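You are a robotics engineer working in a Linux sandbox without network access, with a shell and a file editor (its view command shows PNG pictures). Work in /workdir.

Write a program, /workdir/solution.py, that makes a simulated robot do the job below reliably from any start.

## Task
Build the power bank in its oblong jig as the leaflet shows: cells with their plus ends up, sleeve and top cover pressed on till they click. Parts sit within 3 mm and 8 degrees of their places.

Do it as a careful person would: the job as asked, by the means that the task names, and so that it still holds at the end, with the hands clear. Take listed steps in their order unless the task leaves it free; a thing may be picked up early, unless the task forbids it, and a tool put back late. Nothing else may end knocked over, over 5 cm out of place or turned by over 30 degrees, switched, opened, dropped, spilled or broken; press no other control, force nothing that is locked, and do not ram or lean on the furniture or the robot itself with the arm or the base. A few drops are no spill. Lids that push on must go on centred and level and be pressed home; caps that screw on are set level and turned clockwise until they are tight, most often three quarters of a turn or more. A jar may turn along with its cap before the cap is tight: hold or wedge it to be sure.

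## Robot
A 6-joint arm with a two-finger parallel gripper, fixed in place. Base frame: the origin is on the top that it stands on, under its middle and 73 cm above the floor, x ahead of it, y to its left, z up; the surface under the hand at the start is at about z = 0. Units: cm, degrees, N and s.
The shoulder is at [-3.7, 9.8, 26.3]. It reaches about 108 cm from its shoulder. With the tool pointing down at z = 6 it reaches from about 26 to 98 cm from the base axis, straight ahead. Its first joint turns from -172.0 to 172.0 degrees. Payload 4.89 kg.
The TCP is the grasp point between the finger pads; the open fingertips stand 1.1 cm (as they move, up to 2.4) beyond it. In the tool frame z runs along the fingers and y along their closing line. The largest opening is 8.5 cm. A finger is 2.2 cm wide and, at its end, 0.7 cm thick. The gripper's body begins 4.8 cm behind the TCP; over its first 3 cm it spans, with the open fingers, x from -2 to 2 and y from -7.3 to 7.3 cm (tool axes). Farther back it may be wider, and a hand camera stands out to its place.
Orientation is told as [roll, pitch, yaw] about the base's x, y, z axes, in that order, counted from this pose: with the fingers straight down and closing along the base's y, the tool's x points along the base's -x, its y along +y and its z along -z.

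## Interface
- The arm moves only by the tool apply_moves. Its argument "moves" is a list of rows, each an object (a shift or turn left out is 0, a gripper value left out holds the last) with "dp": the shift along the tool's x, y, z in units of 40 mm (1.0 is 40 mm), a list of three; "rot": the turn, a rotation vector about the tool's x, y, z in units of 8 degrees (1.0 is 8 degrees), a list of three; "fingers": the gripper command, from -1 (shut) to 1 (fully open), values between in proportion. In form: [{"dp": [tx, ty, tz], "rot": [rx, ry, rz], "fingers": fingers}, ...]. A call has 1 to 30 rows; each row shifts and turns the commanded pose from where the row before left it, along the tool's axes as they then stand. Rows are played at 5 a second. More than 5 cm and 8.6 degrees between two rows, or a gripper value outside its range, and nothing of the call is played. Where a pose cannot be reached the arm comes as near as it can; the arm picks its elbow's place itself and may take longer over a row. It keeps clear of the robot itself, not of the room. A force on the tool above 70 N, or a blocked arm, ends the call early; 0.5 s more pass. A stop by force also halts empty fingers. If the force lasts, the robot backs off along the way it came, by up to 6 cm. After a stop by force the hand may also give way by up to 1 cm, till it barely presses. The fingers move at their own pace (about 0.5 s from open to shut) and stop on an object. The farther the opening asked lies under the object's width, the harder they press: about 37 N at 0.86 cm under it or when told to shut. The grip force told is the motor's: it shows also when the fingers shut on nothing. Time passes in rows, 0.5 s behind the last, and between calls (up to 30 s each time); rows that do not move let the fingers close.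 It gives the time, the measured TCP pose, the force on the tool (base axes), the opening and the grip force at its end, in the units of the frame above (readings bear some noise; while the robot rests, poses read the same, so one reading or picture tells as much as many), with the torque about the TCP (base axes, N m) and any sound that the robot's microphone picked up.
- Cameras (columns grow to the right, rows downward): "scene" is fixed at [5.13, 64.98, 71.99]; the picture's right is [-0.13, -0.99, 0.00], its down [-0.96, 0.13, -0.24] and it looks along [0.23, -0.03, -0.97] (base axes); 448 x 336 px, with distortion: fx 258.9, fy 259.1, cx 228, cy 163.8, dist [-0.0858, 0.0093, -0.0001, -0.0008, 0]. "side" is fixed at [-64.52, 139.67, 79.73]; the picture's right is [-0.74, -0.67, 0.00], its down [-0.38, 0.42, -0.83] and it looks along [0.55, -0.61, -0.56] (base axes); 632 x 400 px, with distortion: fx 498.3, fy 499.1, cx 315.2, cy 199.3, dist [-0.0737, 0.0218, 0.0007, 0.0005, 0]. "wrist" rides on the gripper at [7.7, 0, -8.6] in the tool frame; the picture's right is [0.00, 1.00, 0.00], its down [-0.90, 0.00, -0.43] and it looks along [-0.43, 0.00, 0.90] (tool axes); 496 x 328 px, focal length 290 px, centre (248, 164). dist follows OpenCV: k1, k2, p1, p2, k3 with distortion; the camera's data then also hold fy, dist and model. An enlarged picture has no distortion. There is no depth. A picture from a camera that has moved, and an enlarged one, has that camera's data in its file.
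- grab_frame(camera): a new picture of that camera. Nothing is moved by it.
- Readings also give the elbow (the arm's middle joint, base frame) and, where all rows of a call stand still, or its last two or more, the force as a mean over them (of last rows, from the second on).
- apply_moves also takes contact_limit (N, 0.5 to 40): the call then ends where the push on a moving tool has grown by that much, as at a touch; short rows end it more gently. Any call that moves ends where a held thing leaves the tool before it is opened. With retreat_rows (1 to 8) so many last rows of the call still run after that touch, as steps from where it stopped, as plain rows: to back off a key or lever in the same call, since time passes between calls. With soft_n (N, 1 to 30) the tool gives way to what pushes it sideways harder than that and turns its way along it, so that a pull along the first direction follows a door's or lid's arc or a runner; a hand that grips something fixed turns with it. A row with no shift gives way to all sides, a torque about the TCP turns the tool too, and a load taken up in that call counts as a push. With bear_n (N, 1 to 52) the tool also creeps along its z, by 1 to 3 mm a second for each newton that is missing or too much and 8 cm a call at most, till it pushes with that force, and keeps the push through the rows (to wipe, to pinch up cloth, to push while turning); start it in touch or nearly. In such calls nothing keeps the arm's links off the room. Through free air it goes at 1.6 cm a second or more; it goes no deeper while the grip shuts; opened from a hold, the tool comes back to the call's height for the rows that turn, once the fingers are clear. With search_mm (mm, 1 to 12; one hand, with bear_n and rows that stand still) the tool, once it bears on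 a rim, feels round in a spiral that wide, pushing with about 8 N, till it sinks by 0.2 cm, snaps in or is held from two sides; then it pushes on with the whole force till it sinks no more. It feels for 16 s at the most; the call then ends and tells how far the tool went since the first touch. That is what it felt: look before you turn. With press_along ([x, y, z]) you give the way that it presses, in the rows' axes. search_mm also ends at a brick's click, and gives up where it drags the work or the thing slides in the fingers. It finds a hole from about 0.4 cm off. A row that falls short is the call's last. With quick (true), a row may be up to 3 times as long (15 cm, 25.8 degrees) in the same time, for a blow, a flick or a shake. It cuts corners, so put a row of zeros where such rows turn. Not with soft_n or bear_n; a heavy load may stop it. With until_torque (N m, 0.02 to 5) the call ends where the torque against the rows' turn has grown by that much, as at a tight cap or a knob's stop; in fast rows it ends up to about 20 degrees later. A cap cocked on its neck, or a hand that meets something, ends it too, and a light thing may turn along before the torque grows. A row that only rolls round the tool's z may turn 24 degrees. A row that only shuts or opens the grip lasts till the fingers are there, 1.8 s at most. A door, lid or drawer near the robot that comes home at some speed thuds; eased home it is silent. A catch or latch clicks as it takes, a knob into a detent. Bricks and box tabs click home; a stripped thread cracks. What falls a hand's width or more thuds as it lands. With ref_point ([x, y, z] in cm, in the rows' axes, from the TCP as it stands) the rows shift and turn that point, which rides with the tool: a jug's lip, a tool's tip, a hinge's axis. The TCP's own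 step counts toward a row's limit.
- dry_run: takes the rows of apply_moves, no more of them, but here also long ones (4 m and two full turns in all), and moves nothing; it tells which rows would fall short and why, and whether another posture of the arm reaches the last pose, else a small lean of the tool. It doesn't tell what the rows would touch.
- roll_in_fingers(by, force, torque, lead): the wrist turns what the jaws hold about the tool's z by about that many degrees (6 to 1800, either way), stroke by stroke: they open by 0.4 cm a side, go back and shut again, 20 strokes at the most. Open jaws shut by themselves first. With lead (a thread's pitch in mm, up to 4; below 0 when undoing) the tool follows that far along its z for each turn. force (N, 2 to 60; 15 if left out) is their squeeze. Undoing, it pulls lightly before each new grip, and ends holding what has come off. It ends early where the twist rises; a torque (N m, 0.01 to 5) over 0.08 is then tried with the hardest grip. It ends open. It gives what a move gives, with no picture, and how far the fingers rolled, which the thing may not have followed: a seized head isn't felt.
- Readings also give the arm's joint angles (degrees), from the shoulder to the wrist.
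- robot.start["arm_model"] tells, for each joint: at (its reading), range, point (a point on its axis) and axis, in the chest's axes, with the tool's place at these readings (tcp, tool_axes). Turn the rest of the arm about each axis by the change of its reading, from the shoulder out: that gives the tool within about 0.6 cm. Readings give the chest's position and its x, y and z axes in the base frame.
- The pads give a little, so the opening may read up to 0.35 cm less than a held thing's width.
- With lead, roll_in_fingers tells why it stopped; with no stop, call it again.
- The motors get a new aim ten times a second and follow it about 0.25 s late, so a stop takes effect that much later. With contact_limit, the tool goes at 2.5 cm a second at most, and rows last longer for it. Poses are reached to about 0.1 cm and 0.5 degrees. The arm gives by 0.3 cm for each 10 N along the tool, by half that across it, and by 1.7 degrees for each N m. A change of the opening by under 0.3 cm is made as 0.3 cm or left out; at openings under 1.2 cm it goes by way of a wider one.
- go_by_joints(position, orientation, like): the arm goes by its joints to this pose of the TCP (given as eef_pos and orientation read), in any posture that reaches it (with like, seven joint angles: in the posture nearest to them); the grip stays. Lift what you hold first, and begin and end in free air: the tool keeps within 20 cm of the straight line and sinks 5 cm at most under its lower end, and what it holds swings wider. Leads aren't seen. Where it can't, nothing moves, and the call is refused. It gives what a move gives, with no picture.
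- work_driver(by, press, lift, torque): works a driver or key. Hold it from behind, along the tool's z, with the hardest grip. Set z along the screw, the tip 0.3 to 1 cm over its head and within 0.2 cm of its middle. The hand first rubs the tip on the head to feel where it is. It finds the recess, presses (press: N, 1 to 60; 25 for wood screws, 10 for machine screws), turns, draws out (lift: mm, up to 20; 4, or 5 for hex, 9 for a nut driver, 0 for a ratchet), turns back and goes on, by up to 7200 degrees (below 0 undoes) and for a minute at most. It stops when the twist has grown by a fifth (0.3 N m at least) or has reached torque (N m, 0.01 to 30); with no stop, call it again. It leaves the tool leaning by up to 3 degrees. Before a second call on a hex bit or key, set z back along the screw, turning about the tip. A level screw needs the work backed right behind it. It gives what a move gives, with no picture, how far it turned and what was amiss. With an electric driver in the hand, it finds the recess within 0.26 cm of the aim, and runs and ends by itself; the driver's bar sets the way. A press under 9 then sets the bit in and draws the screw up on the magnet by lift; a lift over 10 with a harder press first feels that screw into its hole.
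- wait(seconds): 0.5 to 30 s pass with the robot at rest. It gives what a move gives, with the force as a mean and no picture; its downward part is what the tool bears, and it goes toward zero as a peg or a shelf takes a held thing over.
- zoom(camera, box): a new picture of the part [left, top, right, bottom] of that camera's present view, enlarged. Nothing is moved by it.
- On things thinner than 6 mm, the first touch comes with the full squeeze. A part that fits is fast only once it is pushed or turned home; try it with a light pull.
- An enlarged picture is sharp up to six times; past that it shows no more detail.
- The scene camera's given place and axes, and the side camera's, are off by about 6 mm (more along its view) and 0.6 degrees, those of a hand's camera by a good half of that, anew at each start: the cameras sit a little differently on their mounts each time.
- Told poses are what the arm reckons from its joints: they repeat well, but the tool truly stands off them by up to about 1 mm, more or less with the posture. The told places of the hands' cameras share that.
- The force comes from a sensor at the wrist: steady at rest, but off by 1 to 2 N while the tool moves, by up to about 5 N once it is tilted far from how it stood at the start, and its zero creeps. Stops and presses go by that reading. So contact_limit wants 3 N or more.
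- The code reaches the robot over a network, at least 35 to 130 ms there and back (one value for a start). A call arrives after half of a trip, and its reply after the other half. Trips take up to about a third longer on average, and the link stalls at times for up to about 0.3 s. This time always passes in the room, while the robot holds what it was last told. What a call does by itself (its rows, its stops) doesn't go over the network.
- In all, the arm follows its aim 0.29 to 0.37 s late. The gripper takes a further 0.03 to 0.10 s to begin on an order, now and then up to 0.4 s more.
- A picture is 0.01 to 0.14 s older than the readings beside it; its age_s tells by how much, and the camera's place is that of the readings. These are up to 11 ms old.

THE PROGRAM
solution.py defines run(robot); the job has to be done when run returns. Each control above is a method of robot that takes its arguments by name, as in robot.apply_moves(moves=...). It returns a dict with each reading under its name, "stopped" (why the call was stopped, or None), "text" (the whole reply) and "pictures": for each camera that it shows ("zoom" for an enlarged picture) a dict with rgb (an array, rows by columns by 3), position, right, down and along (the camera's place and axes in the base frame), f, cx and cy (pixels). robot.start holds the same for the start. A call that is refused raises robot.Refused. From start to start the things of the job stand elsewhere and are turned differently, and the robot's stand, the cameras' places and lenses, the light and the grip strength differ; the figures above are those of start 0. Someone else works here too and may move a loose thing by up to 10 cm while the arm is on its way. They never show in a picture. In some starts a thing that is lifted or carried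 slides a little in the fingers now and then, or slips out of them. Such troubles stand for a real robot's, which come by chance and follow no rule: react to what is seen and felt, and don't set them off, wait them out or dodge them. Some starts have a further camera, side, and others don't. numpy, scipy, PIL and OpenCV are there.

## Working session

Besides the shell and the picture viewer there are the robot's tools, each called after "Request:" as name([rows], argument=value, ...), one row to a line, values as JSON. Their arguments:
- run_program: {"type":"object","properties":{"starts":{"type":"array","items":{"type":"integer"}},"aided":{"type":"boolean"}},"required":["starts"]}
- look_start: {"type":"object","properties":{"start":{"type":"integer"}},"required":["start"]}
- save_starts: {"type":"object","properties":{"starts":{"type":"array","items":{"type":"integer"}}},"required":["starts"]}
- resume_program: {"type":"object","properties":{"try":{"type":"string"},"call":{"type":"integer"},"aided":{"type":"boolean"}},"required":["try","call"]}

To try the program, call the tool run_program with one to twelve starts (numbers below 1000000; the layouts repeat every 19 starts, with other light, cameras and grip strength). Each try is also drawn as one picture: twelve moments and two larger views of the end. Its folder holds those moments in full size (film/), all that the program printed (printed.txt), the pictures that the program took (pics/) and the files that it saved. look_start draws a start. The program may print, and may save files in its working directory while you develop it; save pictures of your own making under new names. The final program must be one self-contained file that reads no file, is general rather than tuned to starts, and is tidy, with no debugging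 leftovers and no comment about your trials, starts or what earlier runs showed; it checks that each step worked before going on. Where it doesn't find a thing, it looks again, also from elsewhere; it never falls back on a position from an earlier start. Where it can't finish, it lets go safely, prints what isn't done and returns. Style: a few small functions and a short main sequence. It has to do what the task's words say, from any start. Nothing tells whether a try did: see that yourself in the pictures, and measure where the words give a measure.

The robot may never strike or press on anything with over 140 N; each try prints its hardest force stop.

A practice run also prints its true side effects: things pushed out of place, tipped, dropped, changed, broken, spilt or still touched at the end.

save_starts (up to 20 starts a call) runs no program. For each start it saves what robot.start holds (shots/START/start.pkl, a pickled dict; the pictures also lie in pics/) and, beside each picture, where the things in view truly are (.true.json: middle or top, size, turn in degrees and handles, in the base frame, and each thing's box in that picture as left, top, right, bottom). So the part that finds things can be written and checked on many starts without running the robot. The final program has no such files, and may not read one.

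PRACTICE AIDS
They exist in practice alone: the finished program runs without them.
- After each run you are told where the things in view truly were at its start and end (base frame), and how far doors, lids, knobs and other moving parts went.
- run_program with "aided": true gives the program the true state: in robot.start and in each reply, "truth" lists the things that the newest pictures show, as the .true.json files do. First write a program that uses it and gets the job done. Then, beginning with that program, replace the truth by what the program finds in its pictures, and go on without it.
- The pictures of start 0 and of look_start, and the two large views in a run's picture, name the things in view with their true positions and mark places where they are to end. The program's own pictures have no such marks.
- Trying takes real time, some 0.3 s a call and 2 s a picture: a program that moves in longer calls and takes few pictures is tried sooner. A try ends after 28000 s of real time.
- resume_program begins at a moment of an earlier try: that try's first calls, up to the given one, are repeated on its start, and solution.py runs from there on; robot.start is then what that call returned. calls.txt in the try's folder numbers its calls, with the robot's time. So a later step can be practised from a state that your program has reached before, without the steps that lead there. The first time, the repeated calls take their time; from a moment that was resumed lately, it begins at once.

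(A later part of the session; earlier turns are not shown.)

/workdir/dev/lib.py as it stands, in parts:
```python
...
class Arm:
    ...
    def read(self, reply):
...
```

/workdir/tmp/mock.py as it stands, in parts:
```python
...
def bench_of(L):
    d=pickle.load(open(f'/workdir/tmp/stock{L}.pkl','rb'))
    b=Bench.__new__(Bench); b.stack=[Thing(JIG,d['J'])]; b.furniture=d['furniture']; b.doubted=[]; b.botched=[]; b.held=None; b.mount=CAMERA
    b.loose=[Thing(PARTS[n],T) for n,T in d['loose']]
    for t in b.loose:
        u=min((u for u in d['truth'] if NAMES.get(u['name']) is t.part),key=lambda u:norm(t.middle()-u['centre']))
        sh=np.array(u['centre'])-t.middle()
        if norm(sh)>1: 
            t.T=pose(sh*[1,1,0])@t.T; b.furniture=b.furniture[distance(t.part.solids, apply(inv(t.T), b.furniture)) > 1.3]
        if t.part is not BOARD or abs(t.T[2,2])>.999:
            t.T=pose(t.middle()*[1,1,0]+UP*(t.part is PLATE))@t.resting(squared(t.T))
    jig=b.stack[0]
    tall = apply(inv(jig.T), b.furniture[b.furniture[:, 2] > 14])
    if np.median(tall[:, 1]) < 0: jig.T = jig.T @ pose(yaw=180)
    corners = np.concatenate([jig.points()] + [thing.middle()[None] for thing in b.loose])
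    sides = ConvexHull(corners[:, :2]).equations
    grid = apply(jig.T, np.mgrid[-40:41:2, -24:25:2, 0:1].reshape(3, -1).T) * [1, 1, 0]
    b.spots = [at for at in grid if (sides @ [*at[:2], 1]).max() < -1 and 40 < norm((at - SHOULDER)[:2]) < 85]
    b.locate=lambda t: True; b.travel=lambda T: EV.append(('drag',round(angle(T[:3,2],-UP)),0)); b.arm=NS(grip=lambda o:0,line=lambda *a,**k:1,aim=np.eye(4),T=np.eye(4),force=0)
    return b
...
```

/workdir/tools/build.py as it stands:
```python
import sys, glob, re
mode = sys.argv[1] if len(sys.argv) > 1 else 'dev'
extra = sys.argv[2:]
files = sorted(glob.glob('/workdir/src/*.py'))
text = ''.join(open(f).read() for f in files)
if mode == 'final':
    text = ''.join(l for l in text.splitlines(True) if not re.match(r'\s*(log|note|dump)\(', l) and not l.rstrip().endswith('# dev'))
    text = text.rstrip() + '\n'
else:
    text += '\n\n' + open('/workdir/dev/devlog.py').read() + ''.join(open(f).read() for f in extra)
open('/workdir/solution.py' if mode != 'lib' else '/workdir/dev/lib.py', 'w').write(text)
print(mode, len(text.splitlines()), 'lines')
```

```bash
cd /workdir && ls && cat tools/ed.py && wc -l src/*.py
```

```text
dev
pics
runs
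shots
solution.py
src
start0
tmp
tools
def sub(p,*pairs):
    p='/workdir/src/'+p; s=open(p).read()
    for a,b in pairs:
        assert s.count(a)==1,(p,a,s.count(a))
        s=s.replace(a,b)
    open(p,'w').write(s)
def cut(p,a,b,new):
    p='/workdir/src/'+p; s=open(p).read(); i=s.index(a); j=s.index(b,i) if b else len(s)
    open(p,'w').write(s[:i]+new+s[j:])
  116 src/a_geometry.py
   83 src/b_parts.py
  146 src/c_vision.py
  137 src/d_arm.py
  205 src/e_bench.py
  237 src/f_finding.py
  202 src/g_handling.py
  110 src/h_main.py
 1236 total
```

```bash
cd /workdir && cat tmp/e1.py
```

```text
import sys,re; sys.path.insert(0,'/workdir/tools')
from ed import *
sub('a_geometry', ("from collections import namedtuple\n", "from collections import namedtuple\nfrom contextlib import suppress\n"))
s=open('/workdir/src/b_parts.py').read()
s=re.sub(r"= Part\('([a-z ]+)', (\([^)]*\))", r"= Part('\1', [\2]", s)
open('/workdir/src/b_parts.py','w').write(s)
sub('b_parts',
 ("'name tint solids grips'", "'name tints solids grips'"),
 ("[(-0.05, -0.1, 5.3)]", "[(-0.05, -0.1, 5.3), (-0.65, -0.33, 4.8)]"),
 ("CELL_SIDE = (-0.42, -0.27, 4.85)\n", ""),
 ("[(-0.85, 0.03, 4.7)]", "[(-0.85, 0.03, 4.7), (-0.35, -0.09, 4.15)]"))
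cut('b_parts', "# Where a part's outline", "# The leaflet:", '''# Where a part's outline looks the same turned over: that turn, points that are redder the right way round,
# and a redness between that of these points and that of their counterparts.
TELLTALES = {
    CELL.name: (pose(6.48 * UP, pitch=180), itertools.product((-0.35, 0, 0.35), (-0.35, 0, 0.35), [6.48]), -0.3),
    BOARD.name: (pose(yaw=180), itertools.product((STEM - 0.1, STEM + 0.1), (-0.1, 0.1), [1.2]), 0.4),
    SLEEVE.name: (pose(8.2 * UP, pitch=180),
                  itertools.product((-2.6, -2.4, -2.2, 2.2, 2.4, 2.6), (-2.7, 2.7), (3.45, 3.6, 3.75, 3.9)), np.nan)}

''')
sub('b_parts', ("itertools.product((-0.35","lattice((-0.35"),("itertools.product((STEM","lattice((STEM"),("\n                  itertools.product((-2.6"," \n                  lattice((-2.6"),("pitch=180), \n","pitch=180),\n"))
sub('a_geometry', ("def squared(T):", '''def lattice(*values):
    return np.array(list(itertools.product(*values)))


def squared(T):'''))
sub('c_vision',
 ("6 * norm(eye) / view.f)", "6 * norm(eye - solids[0].high / 2 * UP) / view.f)"))
cut('c_vision', "def right_way_round", "        log('  way round'", '''def best_fit(scales, solids, views, guess, spread, screens=(), axes=None):
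    """Fits a model with the spread scaled up more and more; a wider fit has to be clearly better."""
    fits = [fit(solids, views, guess, scale * np.array(spread), screens, axes) for scale in scales]
    return fits[np.argmax([support - 0.03 * k for k, (_, support) in enumerate(fits)])]


def right_way_round(thing, views):
    """Turns a thing's pose over where the views show that it lies the other way round."""
    if thing.part.name in TELLTALES:
        turn, marks, middling = TELLTALES[thing.part.name]
        reds = [np.concatenate([view.tints(apply(T, marks), [(thing.part.solids, T)])[:, 0] for view in views])
                for T in (thing.T, thing.T @ turn)]
        here, there = (red.mean() if len(red) else middling for red in reds)
''')
sub('c_vision', ("log('  way round', [np.mean(r) if len(r) else None for r in reds])", "log('  way round', here, there, 'FLIP' if there > here + 0.05 else '')"),
 ("if min(map(len, reds)) and reds[1].mean() > reds[0].mean() + 0.05:", "if there > here + 0.05:"))
sub('d_arm', ("        if 'heard' in self.text:", "        if reply['stopped'] and 'as was asked' not in reply['stopped']: log('   STOPPED', reply['stopped'][:100], self.force)  # dev\n        if 'heard' in self.text:"))
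sub('e_bench',
 ("self.spots, self.doubted, self.botched", "self.spots, self.doubted, self.tried"),
 ("def free(T):\n            needed = min(2.5, ", "def free(T, margin):\n            needed = min(margin, "),
 ("for height in (0, 11, 14, 17, 19, 21, 24, 28, 34, 42, 52):", "for margin, height in itertools.product((2.5, 1.2, 0.5), (0, 11, 14, 17, 19, 21, 24, 28, 34, 42, 52)):"),
 ("if all(map(free, way[1:])):", "if all(free(T, margin) for T in way[1:]):"),
 ("T, support = fit(solids, views, thing.T, spread, screens, axes)", "T, support = best_fit((0.3, 1), solids, views, thing.T, spread, screens, axes)"))
sub('f_finding',
 ("    own = CELL_SIDE if thing.part is CELL and abs(thing.T[2, 2]) < 0.9 else thing.part.tint\n", ""),
 ("    return np.exp(-norm((np.median(tints, axis=0) - own) / [0.5, 0.5, 0.9]) ** 2) if tints else 0",
  "    if not tints:\n        return 0\n    return np.exp(-norm((np.median(tints, axis=0) - thing.part.tints) / [0.5, 0.5, 0.9], axis=1).min() ** 2)"),
 ("""    for turn, lean in zip(range(-135, 136, 45), itertools.cycle((9, 35))):
        T = pose(centre + 68 * UP, facing + turn, -lean) @ DOWN @ pose(HAND * UP)
        pairs.append([bench.overview(links(above(T @ pose((0, y, 0)), 0))[0]) for y in (-4, 4)])
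    keep(bench, pairs)  # dev
    return pairs
""", """    for turn, lean in [(-158, 45), *zip(range(-135, 136, 45), itertools.cycle((9, 35))), (158, 45)]:
        T = pose(centre + 68 * UP, facing + turn, -lean) @ DOWN @ pose(HAND * UP)
        postures = [above(T @ pose((0, y, 0)), 0) for y in (-4, 4)]
        if all(q is not None for q in postures):
            pairs.append([bench.overview(links(q)[0]) for q in postures])
    keep(bench, pairs)  # dev
    return pairs


def steep(pairs):
    return [view for pair in pairs for view in pair if view.tool[2, 2] < -0.9]
"""),
 ("    views = [view for pair in pairs[::2] for view in pair]\n    chart", "    views = steep(pairs)\n    chart"),
 ("""        if thing.part is PLATE and thing.points()[:, 2].min() > 0.6:
            bench.fixtures = np.r_[bench.fixtures, apply(thing.T, skin([REST]))]
""", ""),
 ("    bench.fixtures = bench.furniture\n", "    bench.fixtures = np.concatenate([bench.furniture] + [apply(t.T, skin([REST])) for t in bench.loose if t.part is PLATE])\n"),
 ("""    \"\"\"Turns the jig's pose so that its y points to the leaflet, and bars the way behind that, where a wall may be.\"\"\"""",
  """    \"\"\"Turns the jig's pose so that its y points to the leaflet, and fences off the back, where walls and signs may be.\"\"\""""),
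 ("    bench.fixtures = apply(jig.T, np.mgrid[-70:70:2, 0:1, 0:80:2].reshape(3, -1).T + [0, back, 0])\n",
  "    fence = [lattice([x], [back - np.clip(abs(x) - 30, 0, 13)], range(0, 80, 2)) for x in range(-80, 80, 2)]\n    bench.fixtures = apply(jig.T, np.concatenate(fence))\n"),
 ("grid = apply(jig.T, np.mgrid[-40:41:2, -24:25:2, 0:1].reshape(3, -1).T)", "grid = apply(jig.T, lattice(range(-40, 41, 2), range(-24, 25, 2), [0]))"))
cut('f_finding', "def novelties", "def face_leaflet", '''def novelties(bench, X, trace):
    """The middles of clumps of points that belong to nothing known; big ones near a trace come first."""
    X = X[(X[:, 2] < 20) & (abs(norm(X[:, :2] - SHOULDER[:2], axis=1) - 68) < 40)]
    X = apart(X, bench.stack + bench.loose, 0.6)
    X = X[cKDTree(bench.fixtures).query(X)[0] > 1 + X[:, 2] / 20]
    labels = fclusterdata(X, 2.5, 'distance') if len(X) > 1 else np.zeros(len(X), int)
    clumps = [X[labels == label] for label in set(labels) if sum(labels == label) > 3]
    clumps.sort(key=lambda clump: (15 + norm((clump.mean(0) - trace)[:2])) ** 2 / len(clump))
    log('  clumps', [(len(c), c.mean(0).round(1).tolist()) for c in clumps[:6]])
    return [clump.mean(0) for clump in clumps[:4]]


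def find_stray(bench, middle, views):
    """Looks whether a missing part lies, in any way, round some point."""
    def merit(thing, views):
        return search(bench, thing, views) * likeness(thing, views) ** 0.5

    near = sorted(views, key=lambda view: angle(middle - view.T[:3, 3], view.T[:3, 2] - 0.2 * view.T[:3, 1]))[:4]
    things = [Thing(part, pose(middle - Thing(part, pose()).centre)) for part in kinds(bench.missing())]
    score, thing = max(((merit(thing, near), thing) for thing in things), key=lambda entry: entry[0])
    log('  stray', thing.part.name, score, show(thing.T))
    if score > 0.4 and all(norm(thing.middle() - t.middle()) > 1.2 for t in bench.loose):
        close = bench.two_views(thing, 3)
        score = merit(thing, close)
        log('  close', score, show(thing.T))
        if score > 0.55 and refine(bench, thing, close, (0.1, 0.1, 0.1, 2, 2, 2)):
            right_way_round(thing, close)
            bench.loose.append(thing)


def look_again(bench, aside):
    """Surveys the bench anew, and finds the parts that are no longer where they were."""
    trace, pairs = bench.arm.T[:3, 3], survey(bench, aside)
    views, X = [view for pair in pairs for view in pair], relief(bench, pairs)
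    bench.loose = [thing for thing in bench.loose if refine(bench, thing, steep(pairs), (0.2, 0.2, 0.2, 2, 2, 2))]
    log('missing', [part.name for part in bench.missing()])
    map_furniture(bench, X)
    for middle in novelties(bench, X, trace):
        if bench.missing():
            find_stray(bench, middle, views)
    take_stock(bench, pairs)
    map_furniture(bench, X)


''')
sub('f_finding', ("{part.name: part for part in bench.missing()}.values()", "kinds(bench.missing())"),
 ("def attitudes(part):", "def kinds(parts):\n    return {part.name: part for part in parts}.values()\n\n\ndef attitudes(part):"))
sub('g_handling',
 ("""            if upright > 0.7 and abs(askew) < 0.6:
                frame = frame @ pose(max(0, 0.05 + abs(askew) * (grip.width + LEEWAY) / 2 - height) * UP)
""", """            rise = max(0, 0.05 + abs(askew) * (grip.width / 2 + 1.2) - height)
            if upright > 0.7 and abs(askew) < 0.6 and rise < 0.4:
                frame = frame @ pose(rise * UP)
"""),
 ("""        botches = sum(norm(between(T, tried) / [1, 1, 1, 15, 15, 15]) < 1 for tried in bench.botched)
        picks.append((grasp.cost + 2 * botches + ease(room, T, grasp.width), grasp))
""", """        tries = sum(norm(between(T, tried) / [1.5, 1.5, 1.5, 20, 20, 20]) < 1 for tried in bench.tried)
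        if tries < 3:
            picks.append((grasp.cost + 3 * tries + ease(room, T, grasp.width), grasp))
"""),
 ("    arm.grip(grasp.width + LEEWAY)\n    bench.travel", "    bench.tried.append(thing.T @ grasp.T)\n    arm.grip(grasp.width + LEEWAY)\n    bench.travel"),
 ("    bench.botched.append(thing.T @ grasp.T)\n", ""), ("    bench.botched.pop()\n", ""),
 ("    arm.grip(0)\n    log('  grip'", "    arm.grip(grasp.width - 0.6 if thing.part is PLATE else 0)\n    log('  grip'"),
 ("""    fits = [fit(thing.part.solids, [view], guess, spread, axes=arm.T)
            for spread in ((0.1, 0.05, 0.1, 0.5, 1.5, 0.5), (0.25, 0.05, 0.3, 0.5, 5, 0.5), (0.5, 0.05, 0.6, 0.5, 12, 1))]
    T, support = fits[np.argmax([support - 0.04 * k for k, (_, support) in enumerate(fits)])]
""", """    scales = [(1, 1, 1, 1, 1, 1), (2.5, 1, 3, 1, 3, 1), (5, 1, 6, 1, 8, 2), (3, 1, 15, 1, 5, 2)]
    T, support = best_fit(scales, thing.part.solids, [view], guess, (0.1, 0.05, 0.1, 0.5, 1.5, 0.5), axes=arm.T)
"""), ("[s for _, s in fits], arm.opening", "support, arm.opening"),
 ("else 65", "else 75"))
sub('c_vision', ("scale * np.array(spread)", "np.multiply(scale, spread)"))
sub('h_main',
 ("""        found = plan(bench, bench.room(thing), thing, goals, (0,))
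        if found:
            pick(bench, thing, found[0])
            return found[1]
""", """        for leans in [(0,)] if step.part in CLICKING else [(0,), range(-15, 16, 5)]:
            found = plan(bench, bench.room(thing), thing, goals, leans)
            if found:
                pick(bench, thing, found[0])
                return found[1]
"""),
 ("""        short, arm.snapped = height - 0.3, False
""", """        short = height - 0.3
"""),
 ("""                return let_go(bench)
""", """                thing = let_go(bench)
                thing.T = raised(thing.T, seat(bench, step)[2, 3] - thing.T[2, 3])
                return
"""))
sub('g_handling', ("""        if arm.line(back):
            break
""", """        if arm.line(back):
            break
    return thing
"""), ('"""Opens the hand and draws it back."""', '"""Opens the hand and draws it back. Gives the thing that it held."""'))
cut('h_main', "def check_seat", "def run", '''def check_seat(bench, step):
    """Looks whether the step's part sits in its place, and if so counts it to the stack."""
    place = seat(bench, step)
    thing = next((t for t in bench.loose if t.part is step.part and norm((t.T - place)[:3, 3]) < 1), None)
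    if thing is None:
        return False
    seen = bench.locate(thing)
    miss = min((between(place @ pose(yaw=yaw), thing.T) for yaw in step.yaws), key=norm)
    log('PLACED', step.part.name, seen, miss, show(inv(bench.stack[0].T) @ thing.T))
    fits = seen and norm(miss[:2]) < 0.35 and abs(miss[2]) < 0.25 and norm(miss[3:5]) < 6 and abs(miss[5]) < 8
    done = bench.arm.snapped if step.part in CLICKING else fits
    if done:
        bench.loose.remove(thing)
        bench.stack.append(thing)
    return done


def free_hand(bench):
    """Puts down what the hand still holds, on a free spot if it can, and draws the hand back."""
    arm, thing, room = bench.arm, bench.held, bench.room()
    with suppress(Trouble):
        arm.rest()
    if arm.load:
        places = free_places(bench, thing, squared(arm.T @ thing.T))
        places.sort(key=lambda place: place[0] + ease(room, place[1] @ inv(thing.T), arm.load))
        for _, goal in places[:1]:
            with suppress(Trouble):
                bench.travel(raised(goal, 4) @ inv(thing.T))
    if arm.load:
        with suppress(Trouble):
            arm.line(raised(arm.aim, -0.5 - apply(arm.T, thing.points())[:, 2].min()), step=0.3, contact_limit=4)
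    if not arm.load:
        bench.held = None
    if arm.T[2, 3] < 20 or arm.load:
        let_go(bench)


def install(bench, step):
    """Builds in one part. After any trouble it looks over the whole bench again, from one place after another."""
    bench.tried, bench.arm.snapped = [], False
    for aside in [None] + [0, 0, 10, -10] * 3:
        try:
            if aside is not None:
                look_again(bench, aside)
            if not check_seat(bench, step):
                put_in(bench, step, fetch(bench, step))
                if not check_seat(bench, step):
                    raise Trouble(f'the {step.part.name} does not sit in its place')
            return
        except (Trouble, bench.robot.Refused) as trouble:
            log('TROUBLE', trouble)
            last = trouble
            free_hand(bench)
    raise last


''')
```

```bash
cd /workdir && cat > tools/ed.py <<'EOF'
def _p(p): return '/workdir/src/'+p+('' if p.endswith('.py') else '.py')
def sub(p,*pairs):
    p=_p(p); s=open(p).read()
    for a,b in pairs:
        assert s.count(a)==1,(p,a,s.count(a))
        s=s.replace(a,b)
    open(p,'w').write(s)
def cut(p,a,b,new):
    p=_p(p); s=open(p).read(); i=s.index(a); j=s.index(b,i) if b else len(s)
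    open(p,'w').write(s[:i]+new+s[j:])
EOF
diff -r src tmp/src_v2 && python3 tmp/e1.py && sed -i 's/b.botched=\[\]/b.tried=[]/; s/^def m_let(b): .*/def m_let(b):\n    t=b.held; b.loose.append(t); b.held=None; return t/' tmp/mock.py && python3 tools/build.py lib && python3 -m pyflakes dev/lib.py
```

```text
lib 1314 lines
python3.13: No module named pyflakes
```

```bash
cd /workdir && cat src/a_geometry.py src/b_parts.py src/c_vision.py
```

```text
"""Builds the power bank in its jig. Units: cm, degrees, N; poses are 4 x 4 matrices."""
import itertools
from collections import namedtuple
from contextlib import suppress

import cv2
import numpy as np
from numpy.linalg import inv, norm
from scipy.cluster.hierarchy import fclusterdata
from scipy.optimize import least_squares
from scipy.spatial import ConvexHull, cKDTree
from scipy.spatial.transform import Rotation


class Trouble(Exception):
    """A step has not worked."""


# ------------------------------------------------------------------ geometry

UP = np.array([0, 0, 1.0])


def pose(at=(0, 0, 0), yaw=0, pitch=0, roll=0):
    T = np.eye(4)
    T[:3, :3] = Rotation.from_euler('xyz', [roll, pitch, yaw], degrees=True).as_matrix()
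    T[:3, 3] = at
    return T


def twist(d):
    """The pose for a shift d[:3] and a rotation vector d[3:]."""
    T = pose(d[:3])
    T[:3, :3] = Rotation.from_rotvec(d[3:], degrees=True).as_matrix()
    return T


def between(A, B):
    """The shift and rotation vector, in A's axes, that lead from A to B."""
    D = inv(A) @ B
    return np.r_[D[:3, 3], Rotation.from_matrix(D[:3, :3]).as_rotvec(degrees=True)]


def apply(T, X):
    return X @ T[:3, :3].T + T[:3, 3]


def raised(T, by):
    return pose((0, 0, by)) @ T


def heading(v):
    return np.degrees(np.arctan2(v[1], v[0]))


def angle(u, v):
    return np.degrees(np.arccos(np.clip(np.dot(u, v) / norm(u) / norm(v), -1, 1)))


def lattice(*values):
    return np.array(list(itertools.product(*values)))


def squared(T):
    """The attitude nearest to T's with one of its own axes upright."""
    axis = T[:3, np.argmax(abs(T[2, :3]))]
    turn = np.cross(axis * np.sign(axis[2]), UP)
    return twist(np.r_[0, 0, 0, turn / (norm(turn) + 1e-9) * angle(axis * axis[2], UP)]) @ pose(-T[:3, 3]) @ T


Solid = namedtuple('Solid', 'x y half_x half_y radius low high')


def box(length, width, low, high, radius=0.03, x=0, y=0):
    """An upright prism with rounded corners; with low == high, a mark on a face."""
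    return Solid(x, y, length / 2, width / 2, radius, low, high)


def rod(diameter, low, high, x=0, y=0):
    return box(diameter, diameter, low, high, diameter / 2, x, y)


def distance(solids, X):
    """Signed distance of points from the nearest of some solids."""
    nearest = np.inf
    for s in solids:
        u = abs(X[..., 0] - s.x) - s.half_x + s.radius
        v = abs(X[..., 1] - s.y) - s.half_y + s.radius
        side = np.hypot(u.clip(0), v.clip(0)) + np.maximum(u, v).clip(None, 0) - s.radius
        end = np.maximum(s.low - X[..., 2], X[..., 2] - s.high)
        nearest = np.minimum(nearest, np.hypot(side.clip(0), end.clip(0)) + np.maximum(side, end).clip(None, 0))
    return nearest


def outline(s):
    """Points round a solid, with their outward normals."""
    turn = np.radians(np.arange(1, 360, 2))
    normals = np.c_[np.cos(turn), np.sin(turn)]
    return np.sign(normals) * [s.half_x - s.radius, s.half_y - s.radius] + s.radius * normals + [s.x, s.y], normals


def rim(s, z, step):
    """Evenly spaced points round a solid at a height, with their tangents."""
    P = outline(s)[0]
    P = np.r_[P, P[:1]]
    way = np.r_[0, np.cumsum(norm(np.diff(P, axis=0), axis=1))]
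    at = np.linspace(0, way[-1], max(12, int(way[-1] / step)), endpoint=False) + 0.03
    a, b = (np.c_[np.interp(t, way, P[:, 0]), np.interp(t, way, P[:, 1]), np.full(len(t), z)] for t in (at, at + 0.01))
    return a, (b - a) / 0.01


def skin(solids, step=0.5):
    """Points all over some solids."""
    points = []
    for s in solids:
        points += [rim(s, z, step)[0] for z in set(np.linspace(s.low, s.high, 2 + int((s.high - s.low) / step / 2)))]
        inner = np.mgrid[-s.half_x + step:s.half_x - step:2 * step, -s.half_y + step:s.half_y - step:2 * step]
        points += [np.c_[inner.reshape(2, -1).T + [s.x, s.y], np.full(inner[0].size, z)] for z in {s.low, s.high}]
    return np.concatenate(points)


# ------------------------------------------------------------------ the parts

# A tint is log(red / green), log(blue / green) and log(brightness).
# A grip tells the yaws of the closing line, the width across it and the height of the fingertips.
Part = namedtuple('Part', 'name tints solids grips')
Grip = namedtuple('Grip', 'yaws width height')

SOCKETS = [(x, y) for x in (0, -2.115, 2.115) for y in (-1.057, 1.057)]
PINS = [(1.2, -1.3), (-1.2, 1.3)]
STEM = 2.1
ACROSS, ALONG, ANY_WAY = (0, 180), (90, 270), tuple(range(0, 360, 15))

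JIG = Part('jig', [(0, 0, 5.3)], [box(12, 9.6, 0, 1, 0.6), box(8.6, 6.5, 1, 1.5, 0.3), box(7.95, 5.85, 1.5, 1.5)]
           + [rod(0.66, 1, 1.1, x, y) for x in (-5.1, 5.1) for y in (-3.9, 3.9)], [])
REST = box(5, 2.8, -1, 0)  # the block under the contact plate
CAP = Part('bottom cap', [(0, 0, 4.3)],
           [box(7.5, 5.4, 0, 1.2, 0.3), box(7.06, 4.96, 1.2, 1.8, 0.1), box(6.8, 4.68, 1.8, 1.8)],
           [Grip(ACROSS, 5.4, 0.62), Grip(ALONG, 7.5, 0.62)])
LOWER = Part('yellow spacer', [(0.2, -1, 4.6)],
             [box(6.6, 4.5, 0, 2.2)] + [rod(2.05, 2.2, 2.2, *at) for at in SOCKETS],
             [Grip(ACROSS, 4.5, 1.6), Grip(ALONG, 6.6, 1.6)])
CELL = Part('cell', [(-0.05, -0.1, 5.3), (-0.65, -0.33, 4.8)],
            [rod(1.82, 0, 6.3), rod(1.48, 6.4, 6.4), rod(0.7, 6.48, 6.48)], [Grip(ANY_WAY, 1.82, 5.4)])
UPPER = Part('orange spacer', [(0.48, -0.54, 5)],
             [box(6.6, 4.5, 0, 1.33)] + [rod(0.5, 1.33, 2.55, *at) for at in PINS]
             + [rod(0.7, 1.33, 1.33, *at) for at in SOCKETS], [Grip(ACROSS, 4.5, 0.25), Grip(ALONG, 6.6, 0.25)])
PLATE = Part('contact plate', [(-0.17, 0.35, 4.85)],
             [box(6.2, 4.1, 0, 0.4, 0.2)] + [rod(0.54, 0.4, 0.4, *at) for at in PINS]
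             + [box(5.62, 0.5, 0.4, 0.4, y=y) for y in (-0.6, 0.6)], [Grip(ACROSS, 4.1, -0.2), Grip(ALONG, 6.2, -0.2)])
BOARD = Part('board', [(-0.17, -0.2, 4.6)],
             [box(6.2, 4.1, 0, 0.16, 0.2), box(1.36, 0.66, 0.16, 2.15), box(0.87, 0.87, 0.16, 0.46, x=STEM),
              rod(0.9, 0.16, 0.46, -STEM), rod(0.5, 0.46, 1.2, STEM), rod(0.5, 0.46, 1.2, -STEM)]
             + [rod(0.54, 0.16, 0.16, *at) for at in PINS],
             [Grip(ACROSS, 0.66, 1.2), Grip(ALONG, 1.36, 1.25), Grip(ALONG, 6.2, -0.3), Grip(ACROSS, 4.1, -0.3)])
LENS = Part('lens', [(0, 0, 5.45)], [rod(1.3, 0, 1.55), rod(0.78, 1.8, 1.8)], [Grip(ANY_WAY, 1.3, 0.7)])
PUSHER = Part('push cap', [(0.72, -0.08, 4.8)], [rod(1.3, 0, 1.85), rod(1.06, 1.97, 1.97)], [Grip(ANY_WAY, 1.3, 0.8)])
SLEEVE = Part('sleeve', [(-0.85, 0.03, 4.7), (-0.35, -0.09, 4.15)],
              [box(7.5, 5.4, 0, 8.2, 0.3), box(7.2, 5.1, 0, 0, 0.1), box(7.2, 5.1, 8.2, 8.2, 0.1)],
              [Grip(ACROSS, 5.4, 5.2), Grip(ALONG, 7.5, 5.2), Grip(ALONG, 7.5, 7), Grip(ALONG, 7.5, 1.2)])
COVER = Part('top cover', [(0, 0, 4.45)],
             [box(7.5, 5.4, 0.5, 1.1, 0.3), box(7, 4.92, 0, 0.5, 0.1), box(1.5, 0.78, 1.1, 1.1),
              rod(1.4, 1.1, 1.1, STEM), rod(1.4, 1.1, 1.1, -STEM)], [Grip(ACROSS, 5.4, 0.58), Grip(ALONG, 7.5, 0.58)])

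# Where a part's outline looks the same turned over: that turn, points that are redder the right way round,
# and a redness between that of these points and that of their counterparts.
TELLTALES = {
    CELL.name: (pose(6.48 * UP, pitch=180), lattice((-0.35, 0, 0.35), (-0.35, 0, 0.35), [6.48]), -0.3),
    BOARD.name: (pose(yaw=180), lattice((STEM - 0.1, STEM + 0.1), (-0.1, 0.1), [1.2]), 0.4),
    SLEEVE.name: (pose(8.2 * UP, pitch=180),
                  lattice((-2.6, -2.4, -2.2, 2.2, 2.4, 2.6), (-2.7, 2.7), (3.45, 3.6, 3.75, 3.9)), np.nan)}

# The leaflet: each part is lined up with an earlier one and sits at a height over the bench, in one of some yaws.
# Seen from the front of the bench, x runs to the right.
Step = namedtuple('Step', 'part base x y z yaws')
LEAFLET = ([Step(CAP, JIG, 0, 0, 1.0, ACROSS), Step(LOWER, CAP, 0, 0, 1.4, ACROSS)]
           + [Step(CELL, LOWER, x, y, 1.57, ANY_WAY) for x, y in SOCKETS]
           + [Step(UPPER, LOWER, 0, 0, 6.95, ACROSS), Step(PLATE, UPPER, 0, 0, 8.28, ACROSS),
              Step(BOARD, UPPER, 0, 0, 8.7, (0,)), Step(LENS, BOARD, -STEM, 0, 9.17, ANY_WAY),
              Step(PUSHER, BOARD, STEM, 0, 9.17, ANY_WAY), Step(SLEEVE, CAP, 0, 0, 2.2, ACROSS),
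              Step(COVER, SLEEVE, 0, 0, 9.92, ACROSS)])
ROUND, CLICKING = (CELL, LENS, PUSHER), (SLEEVE, COVER)


class Thing:
    """A part and where it is."""

    def __init__(self, part, T):
        self.part, self.T, self.skin = part, T, skin(part.solids)
        self.centre, self.size = self.skin[:, 2].max() / 2 * UP, norm(np.ptp(self.skin, axis=0)) + 0.5

    def points(self):
        return apply(self.T, self.skin)

    def middle(self):
        return apply(self.T, self.centre)

    def turned(self, attitude):
        """Its pose when turned about its middle into some attitude."""
        return pose(self.middle() - attitude[:3, :3] @ self.centre - attitude[:3, 3]) @ attitude

    def resting(self, attitude):
        """The pose in which it rests in some attitude with its middle over the origin."""
        return pose(np.r_[-apply(attitude, self.centre)[:2], -apply(attitude, self.skin)[:, 2].min()]) @ attitude


# ------------------------------------------------------------------ pictures

class View:
    """A picture of the hand's camera."""

    def __init__(self, picture, bench):
        self.bench, self.tool, self.opening = bench, bench.arm.T.copy(), bench.arm.opening
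        self.tool[:3, :3] = np.c_[picture['right'], picture['down'], picture['along']] @ CAMERA[:3, :3].T
        self.given = np.eye(4); self.given[:3] = np.c_[picture['right'], picture['down'], picture['along'], picture['position']]  # dev
        self.rgb, self.f, self.centre = picture['rgb'], picture['f'], np.array([picture['cx'], picture['cy']]) - 0.5
        self.image = cv2.GaussianBlur(np.log(self.rgb.astype(np.float32) + 25), (0, 0), 0.8)

    @property
    def T(self):
        return self.tool @ self.bench.mount

    def project(self, X, T=None):
        X = apply(inv(self.T if T is None else T), X)
        return X[..., :2] / X[..., 2:] * self.f + self.centre

    def sample(self, uv):
        return cv2.remap(self.image, uv.astype(np.float32), None, cv2.INTER_LINEAR, borderMode=cv2.BORDER_REPLICATE)

    def tints(self, X, screens):
        """The tints of those points that are to be seen."""
        X = X[self.shows(X, screens)]
        colours = self.sample(self.project(X)[None])[0] if len(X) else np.zeros((0, 3))
        return colours @ [[1, 0, 1 / 3], [-1, -1, 1 / 3], [0, 1, 1 / 3]]

    def shows(self, X, screens):
        """Which points are in the picture and not behind the screens, a list of (solids, pose)."""
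        uv = self.project(X)
        seen = np.all((uv > 3) & (uv < np.array(self.rgb.shape[1::-1]) - 4), axis=1)
        for solids, T in screens + [(fingers(self.opening), self.tool)]:
            seen[seen] = ~hidden(solids, apply(inv(T), X[seen]), apply(inv(T), self.T[:3, 3]))
        return seen

    def clear(self):
        """1 where the picture is not covered by the gripper, else 0."""
        mask = np.ones(self.rgb.shape[:2], np.float32)
        for solid in hand(self.opening)[:-2]:
            uv = self.project(apply(self.tool, skin([solid._replace(low=max(solid.low, -7.5))])))
            cv2.fillConvexPoly(mask, cv2.convexHull(uv.clip(-9000, 9000).astype(np.int32)), 0)
        return cv2.erode(mask, np.ones((13, 13)))


def hidden(solids, X, eye):
    """Which points have a solid between them and the eye."""
    way = (eye - X) / norm(eye - X, axis=1, keepdims=True)
    gone, blocked = np.full(len(X), 0.08), np.zeros(len(X), bool)
    for _ in range(25):
        gap = distance(solids, X + way * gone[:, None])
        blocked |= (gap < -0.015) & (gone < norm(eye - X, axis=1))
        gone += np.maximum(gap, 0.25 * np.minimum(gone, 1.5))
    return blocked


def edges(solids, eye, step):
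    """Points on the rims and the contours of some solids, with their directions."""
    found = []
    for s in solids:
        found += [rim(s, z, step) for z in {s.low, s.high}]
        P, normals = outline(s)
        facing = ((eye[:2] - P) * normals).sum(1) > 0
        z = np.arange(s.low + step / 2, s.high, step)
        found += [(np.c_[np.tile(p, (len(z), 1)), z], np.tile(UP, (len(z), 1))) for p in P[facing != np.roll(facing, 1)]]
    return (np.concatenate(column) for column in zip(*found))


def visible_edges(view, solids, T, screens):
    eye = apply(inv(T), view.T[:3, 3])
    X, D = edges(solids, eye, 6 * norm(eye - solids[0].high / 2 * UP) / view.f)
    seen = view.shows(apply(T, X), [(solids, T)] + screens)
    return X[seen], D[seen]


def probe(view, X, D, place, d, reach):
    """The contrast across each edge point, and how far the point moves in the picture as d changes."""
    uv = view.project(apply(place(d), X))
    along = view.project(apply(place(d), X + 0.01 * D)) - uv
    along /= norm(along, axis=1, keepdims=True) + 1e-9
    across = along[:, ::-1] * [1, -1]
    lines = uv[:, None] + across[:, None] * np.arange(-reach - 1, reach + 2)[:, None]
    profile = sum(view.sample(lines + k * along[:, None]) for k in (-3, -1.5, 0, 1.5, 3)) / 5
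    slopes = [((view.project(apply(place(d + step), X)) - uv) * across).sum(1) * 100 for step in np.eye(6) / 100]
    return norm(profile[:, 2:] - profile[:, :-2], axis=2), np.transpose(slopes)


def peaks(contrast, width):
    """For each row of contrasts the offset of the likeliest edge, and its weight."""
    before, here, after = contrast[:, :-2], contrast[:, 1:-1], contrast[:, 2:]
    offsets = np.arange(here.shape[1]) - here.shape[1] // 2
    merit = ((here >= before) & (here > after) & (here > 0.04)) * np.sqrt(here) * np.exp(-0.5 * (offsets / width) ** 2)
    best = np.arange(len(merit)), merit.argmax(1)
    a, b, c = before[best], here[best], after[best]
    offset = offsets[best[1]] + 0.5 * (a - c) / np.minimum(a - 2 * b + c, -1e-9)
    return offset, np.where(merit[best] > 1e-3, b / (b + 0.1), 0)


def fit(solids, views, guess, spread, screens=(), axes=None):
    """Lays a model's edges on the pictures. Gives its pose and the share of its edges that show.

    spread tells how far the guess may be off, in shifts and turns about the given axes or its own."""
    axes = guess if axes is None else axes
    spread, d, chance = np.array(spread, float) + 1e-6, np.zeros(6), np.random.default_rng(0)

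    def place(d):
        return axes @ twist(d) @ inv(axes) @ guess

    def measure(d, reach):
        columns = [probe(view, X, D, place, d, reach) for view, (X, D) in zip(views, models) if len(X)]
        return (np.concatenate(column) for column in zip(*columns))

    for reach, scale in ((40, 1), (16, 0.3)):
        models = [visible_edges(view, solids, place(d), list(screens)) for view in views]
        if sum(len(X) for X, _ in models) < 15:
            return guess, 0
        contrast, slopes = measure(d, reach)
        step, scatter = np.zeros(6), spread * scale
        for blur in (3, 2.5, 2, 1.5, 1, 1):
            merit = cv2.GaussianBlur(contrast / (contrast + 0.1), (0, 1), blur)
            tries = step + chance.normal(size=(1000, 6)) * scatter
            at = np.clip(np.rint(slopes @ tries.T).astype(int) + reach, 0, 2 * reach)
            cost = 0.002 * (((d + tries) / spread) ** 2).sum(1) - np.take_along_axis(merit, at, 1).mean(0)
            best = tries[np.argsort(cost)[:25]]
            step, scatter = best[:5].mean(0), best.std(0) * 1.3
        d += step
    for width in (2.5, 1.5, 1.2, 1.2):
        contrast, slopes = measure(d, 6)
        offset, weight = peaks(contrast, width)
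        weighted, prior = slopes.T * weight / (1 + (offset / width) ** 2) ** 2, np.diag(spread ** -2)
        d += np.linalg.solve(weighted @ slopes + prior, weighted @ offset - prior @ d)
    return place(d), np.mean((abs(offset) < 1.5) & (weight > 0))


def best_fit(scales, solids, views, guess, spread, screens=(), axes=None):
    """Fits a model with the spread scaled up more and more; a wider fit has to be clearly better."""
    fits = [fit(solids, views, guess, np.multiply(scale, spread), screens, axes) for scale in scales]
    return fits[np.argmax([support - 0.03 * k for k, (_, support) in enumerate(fits)])]


def right_way_round(thing, views):
    """Turns a thing's pose over where the views show that it lies the other way round."""
    if thing.part.name in TELLTALES:
        turn, marks, middling = TELLTALES[thing.part.name]
        reds = [np.concatenate([view.tints(apply(T, marks), [(thing.part.solids, T)])[:, 0] for view in views])
                for T in (thing.T, thing.T @ turn)]
        here, there = (red.mean() if len(red) else middling for red in reds)
        log('  way round', here, there, 'FLIP' if there > here + 0.05 else '')
        if there > here + 0.05:
            thing.T = thing.T @ turn
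```

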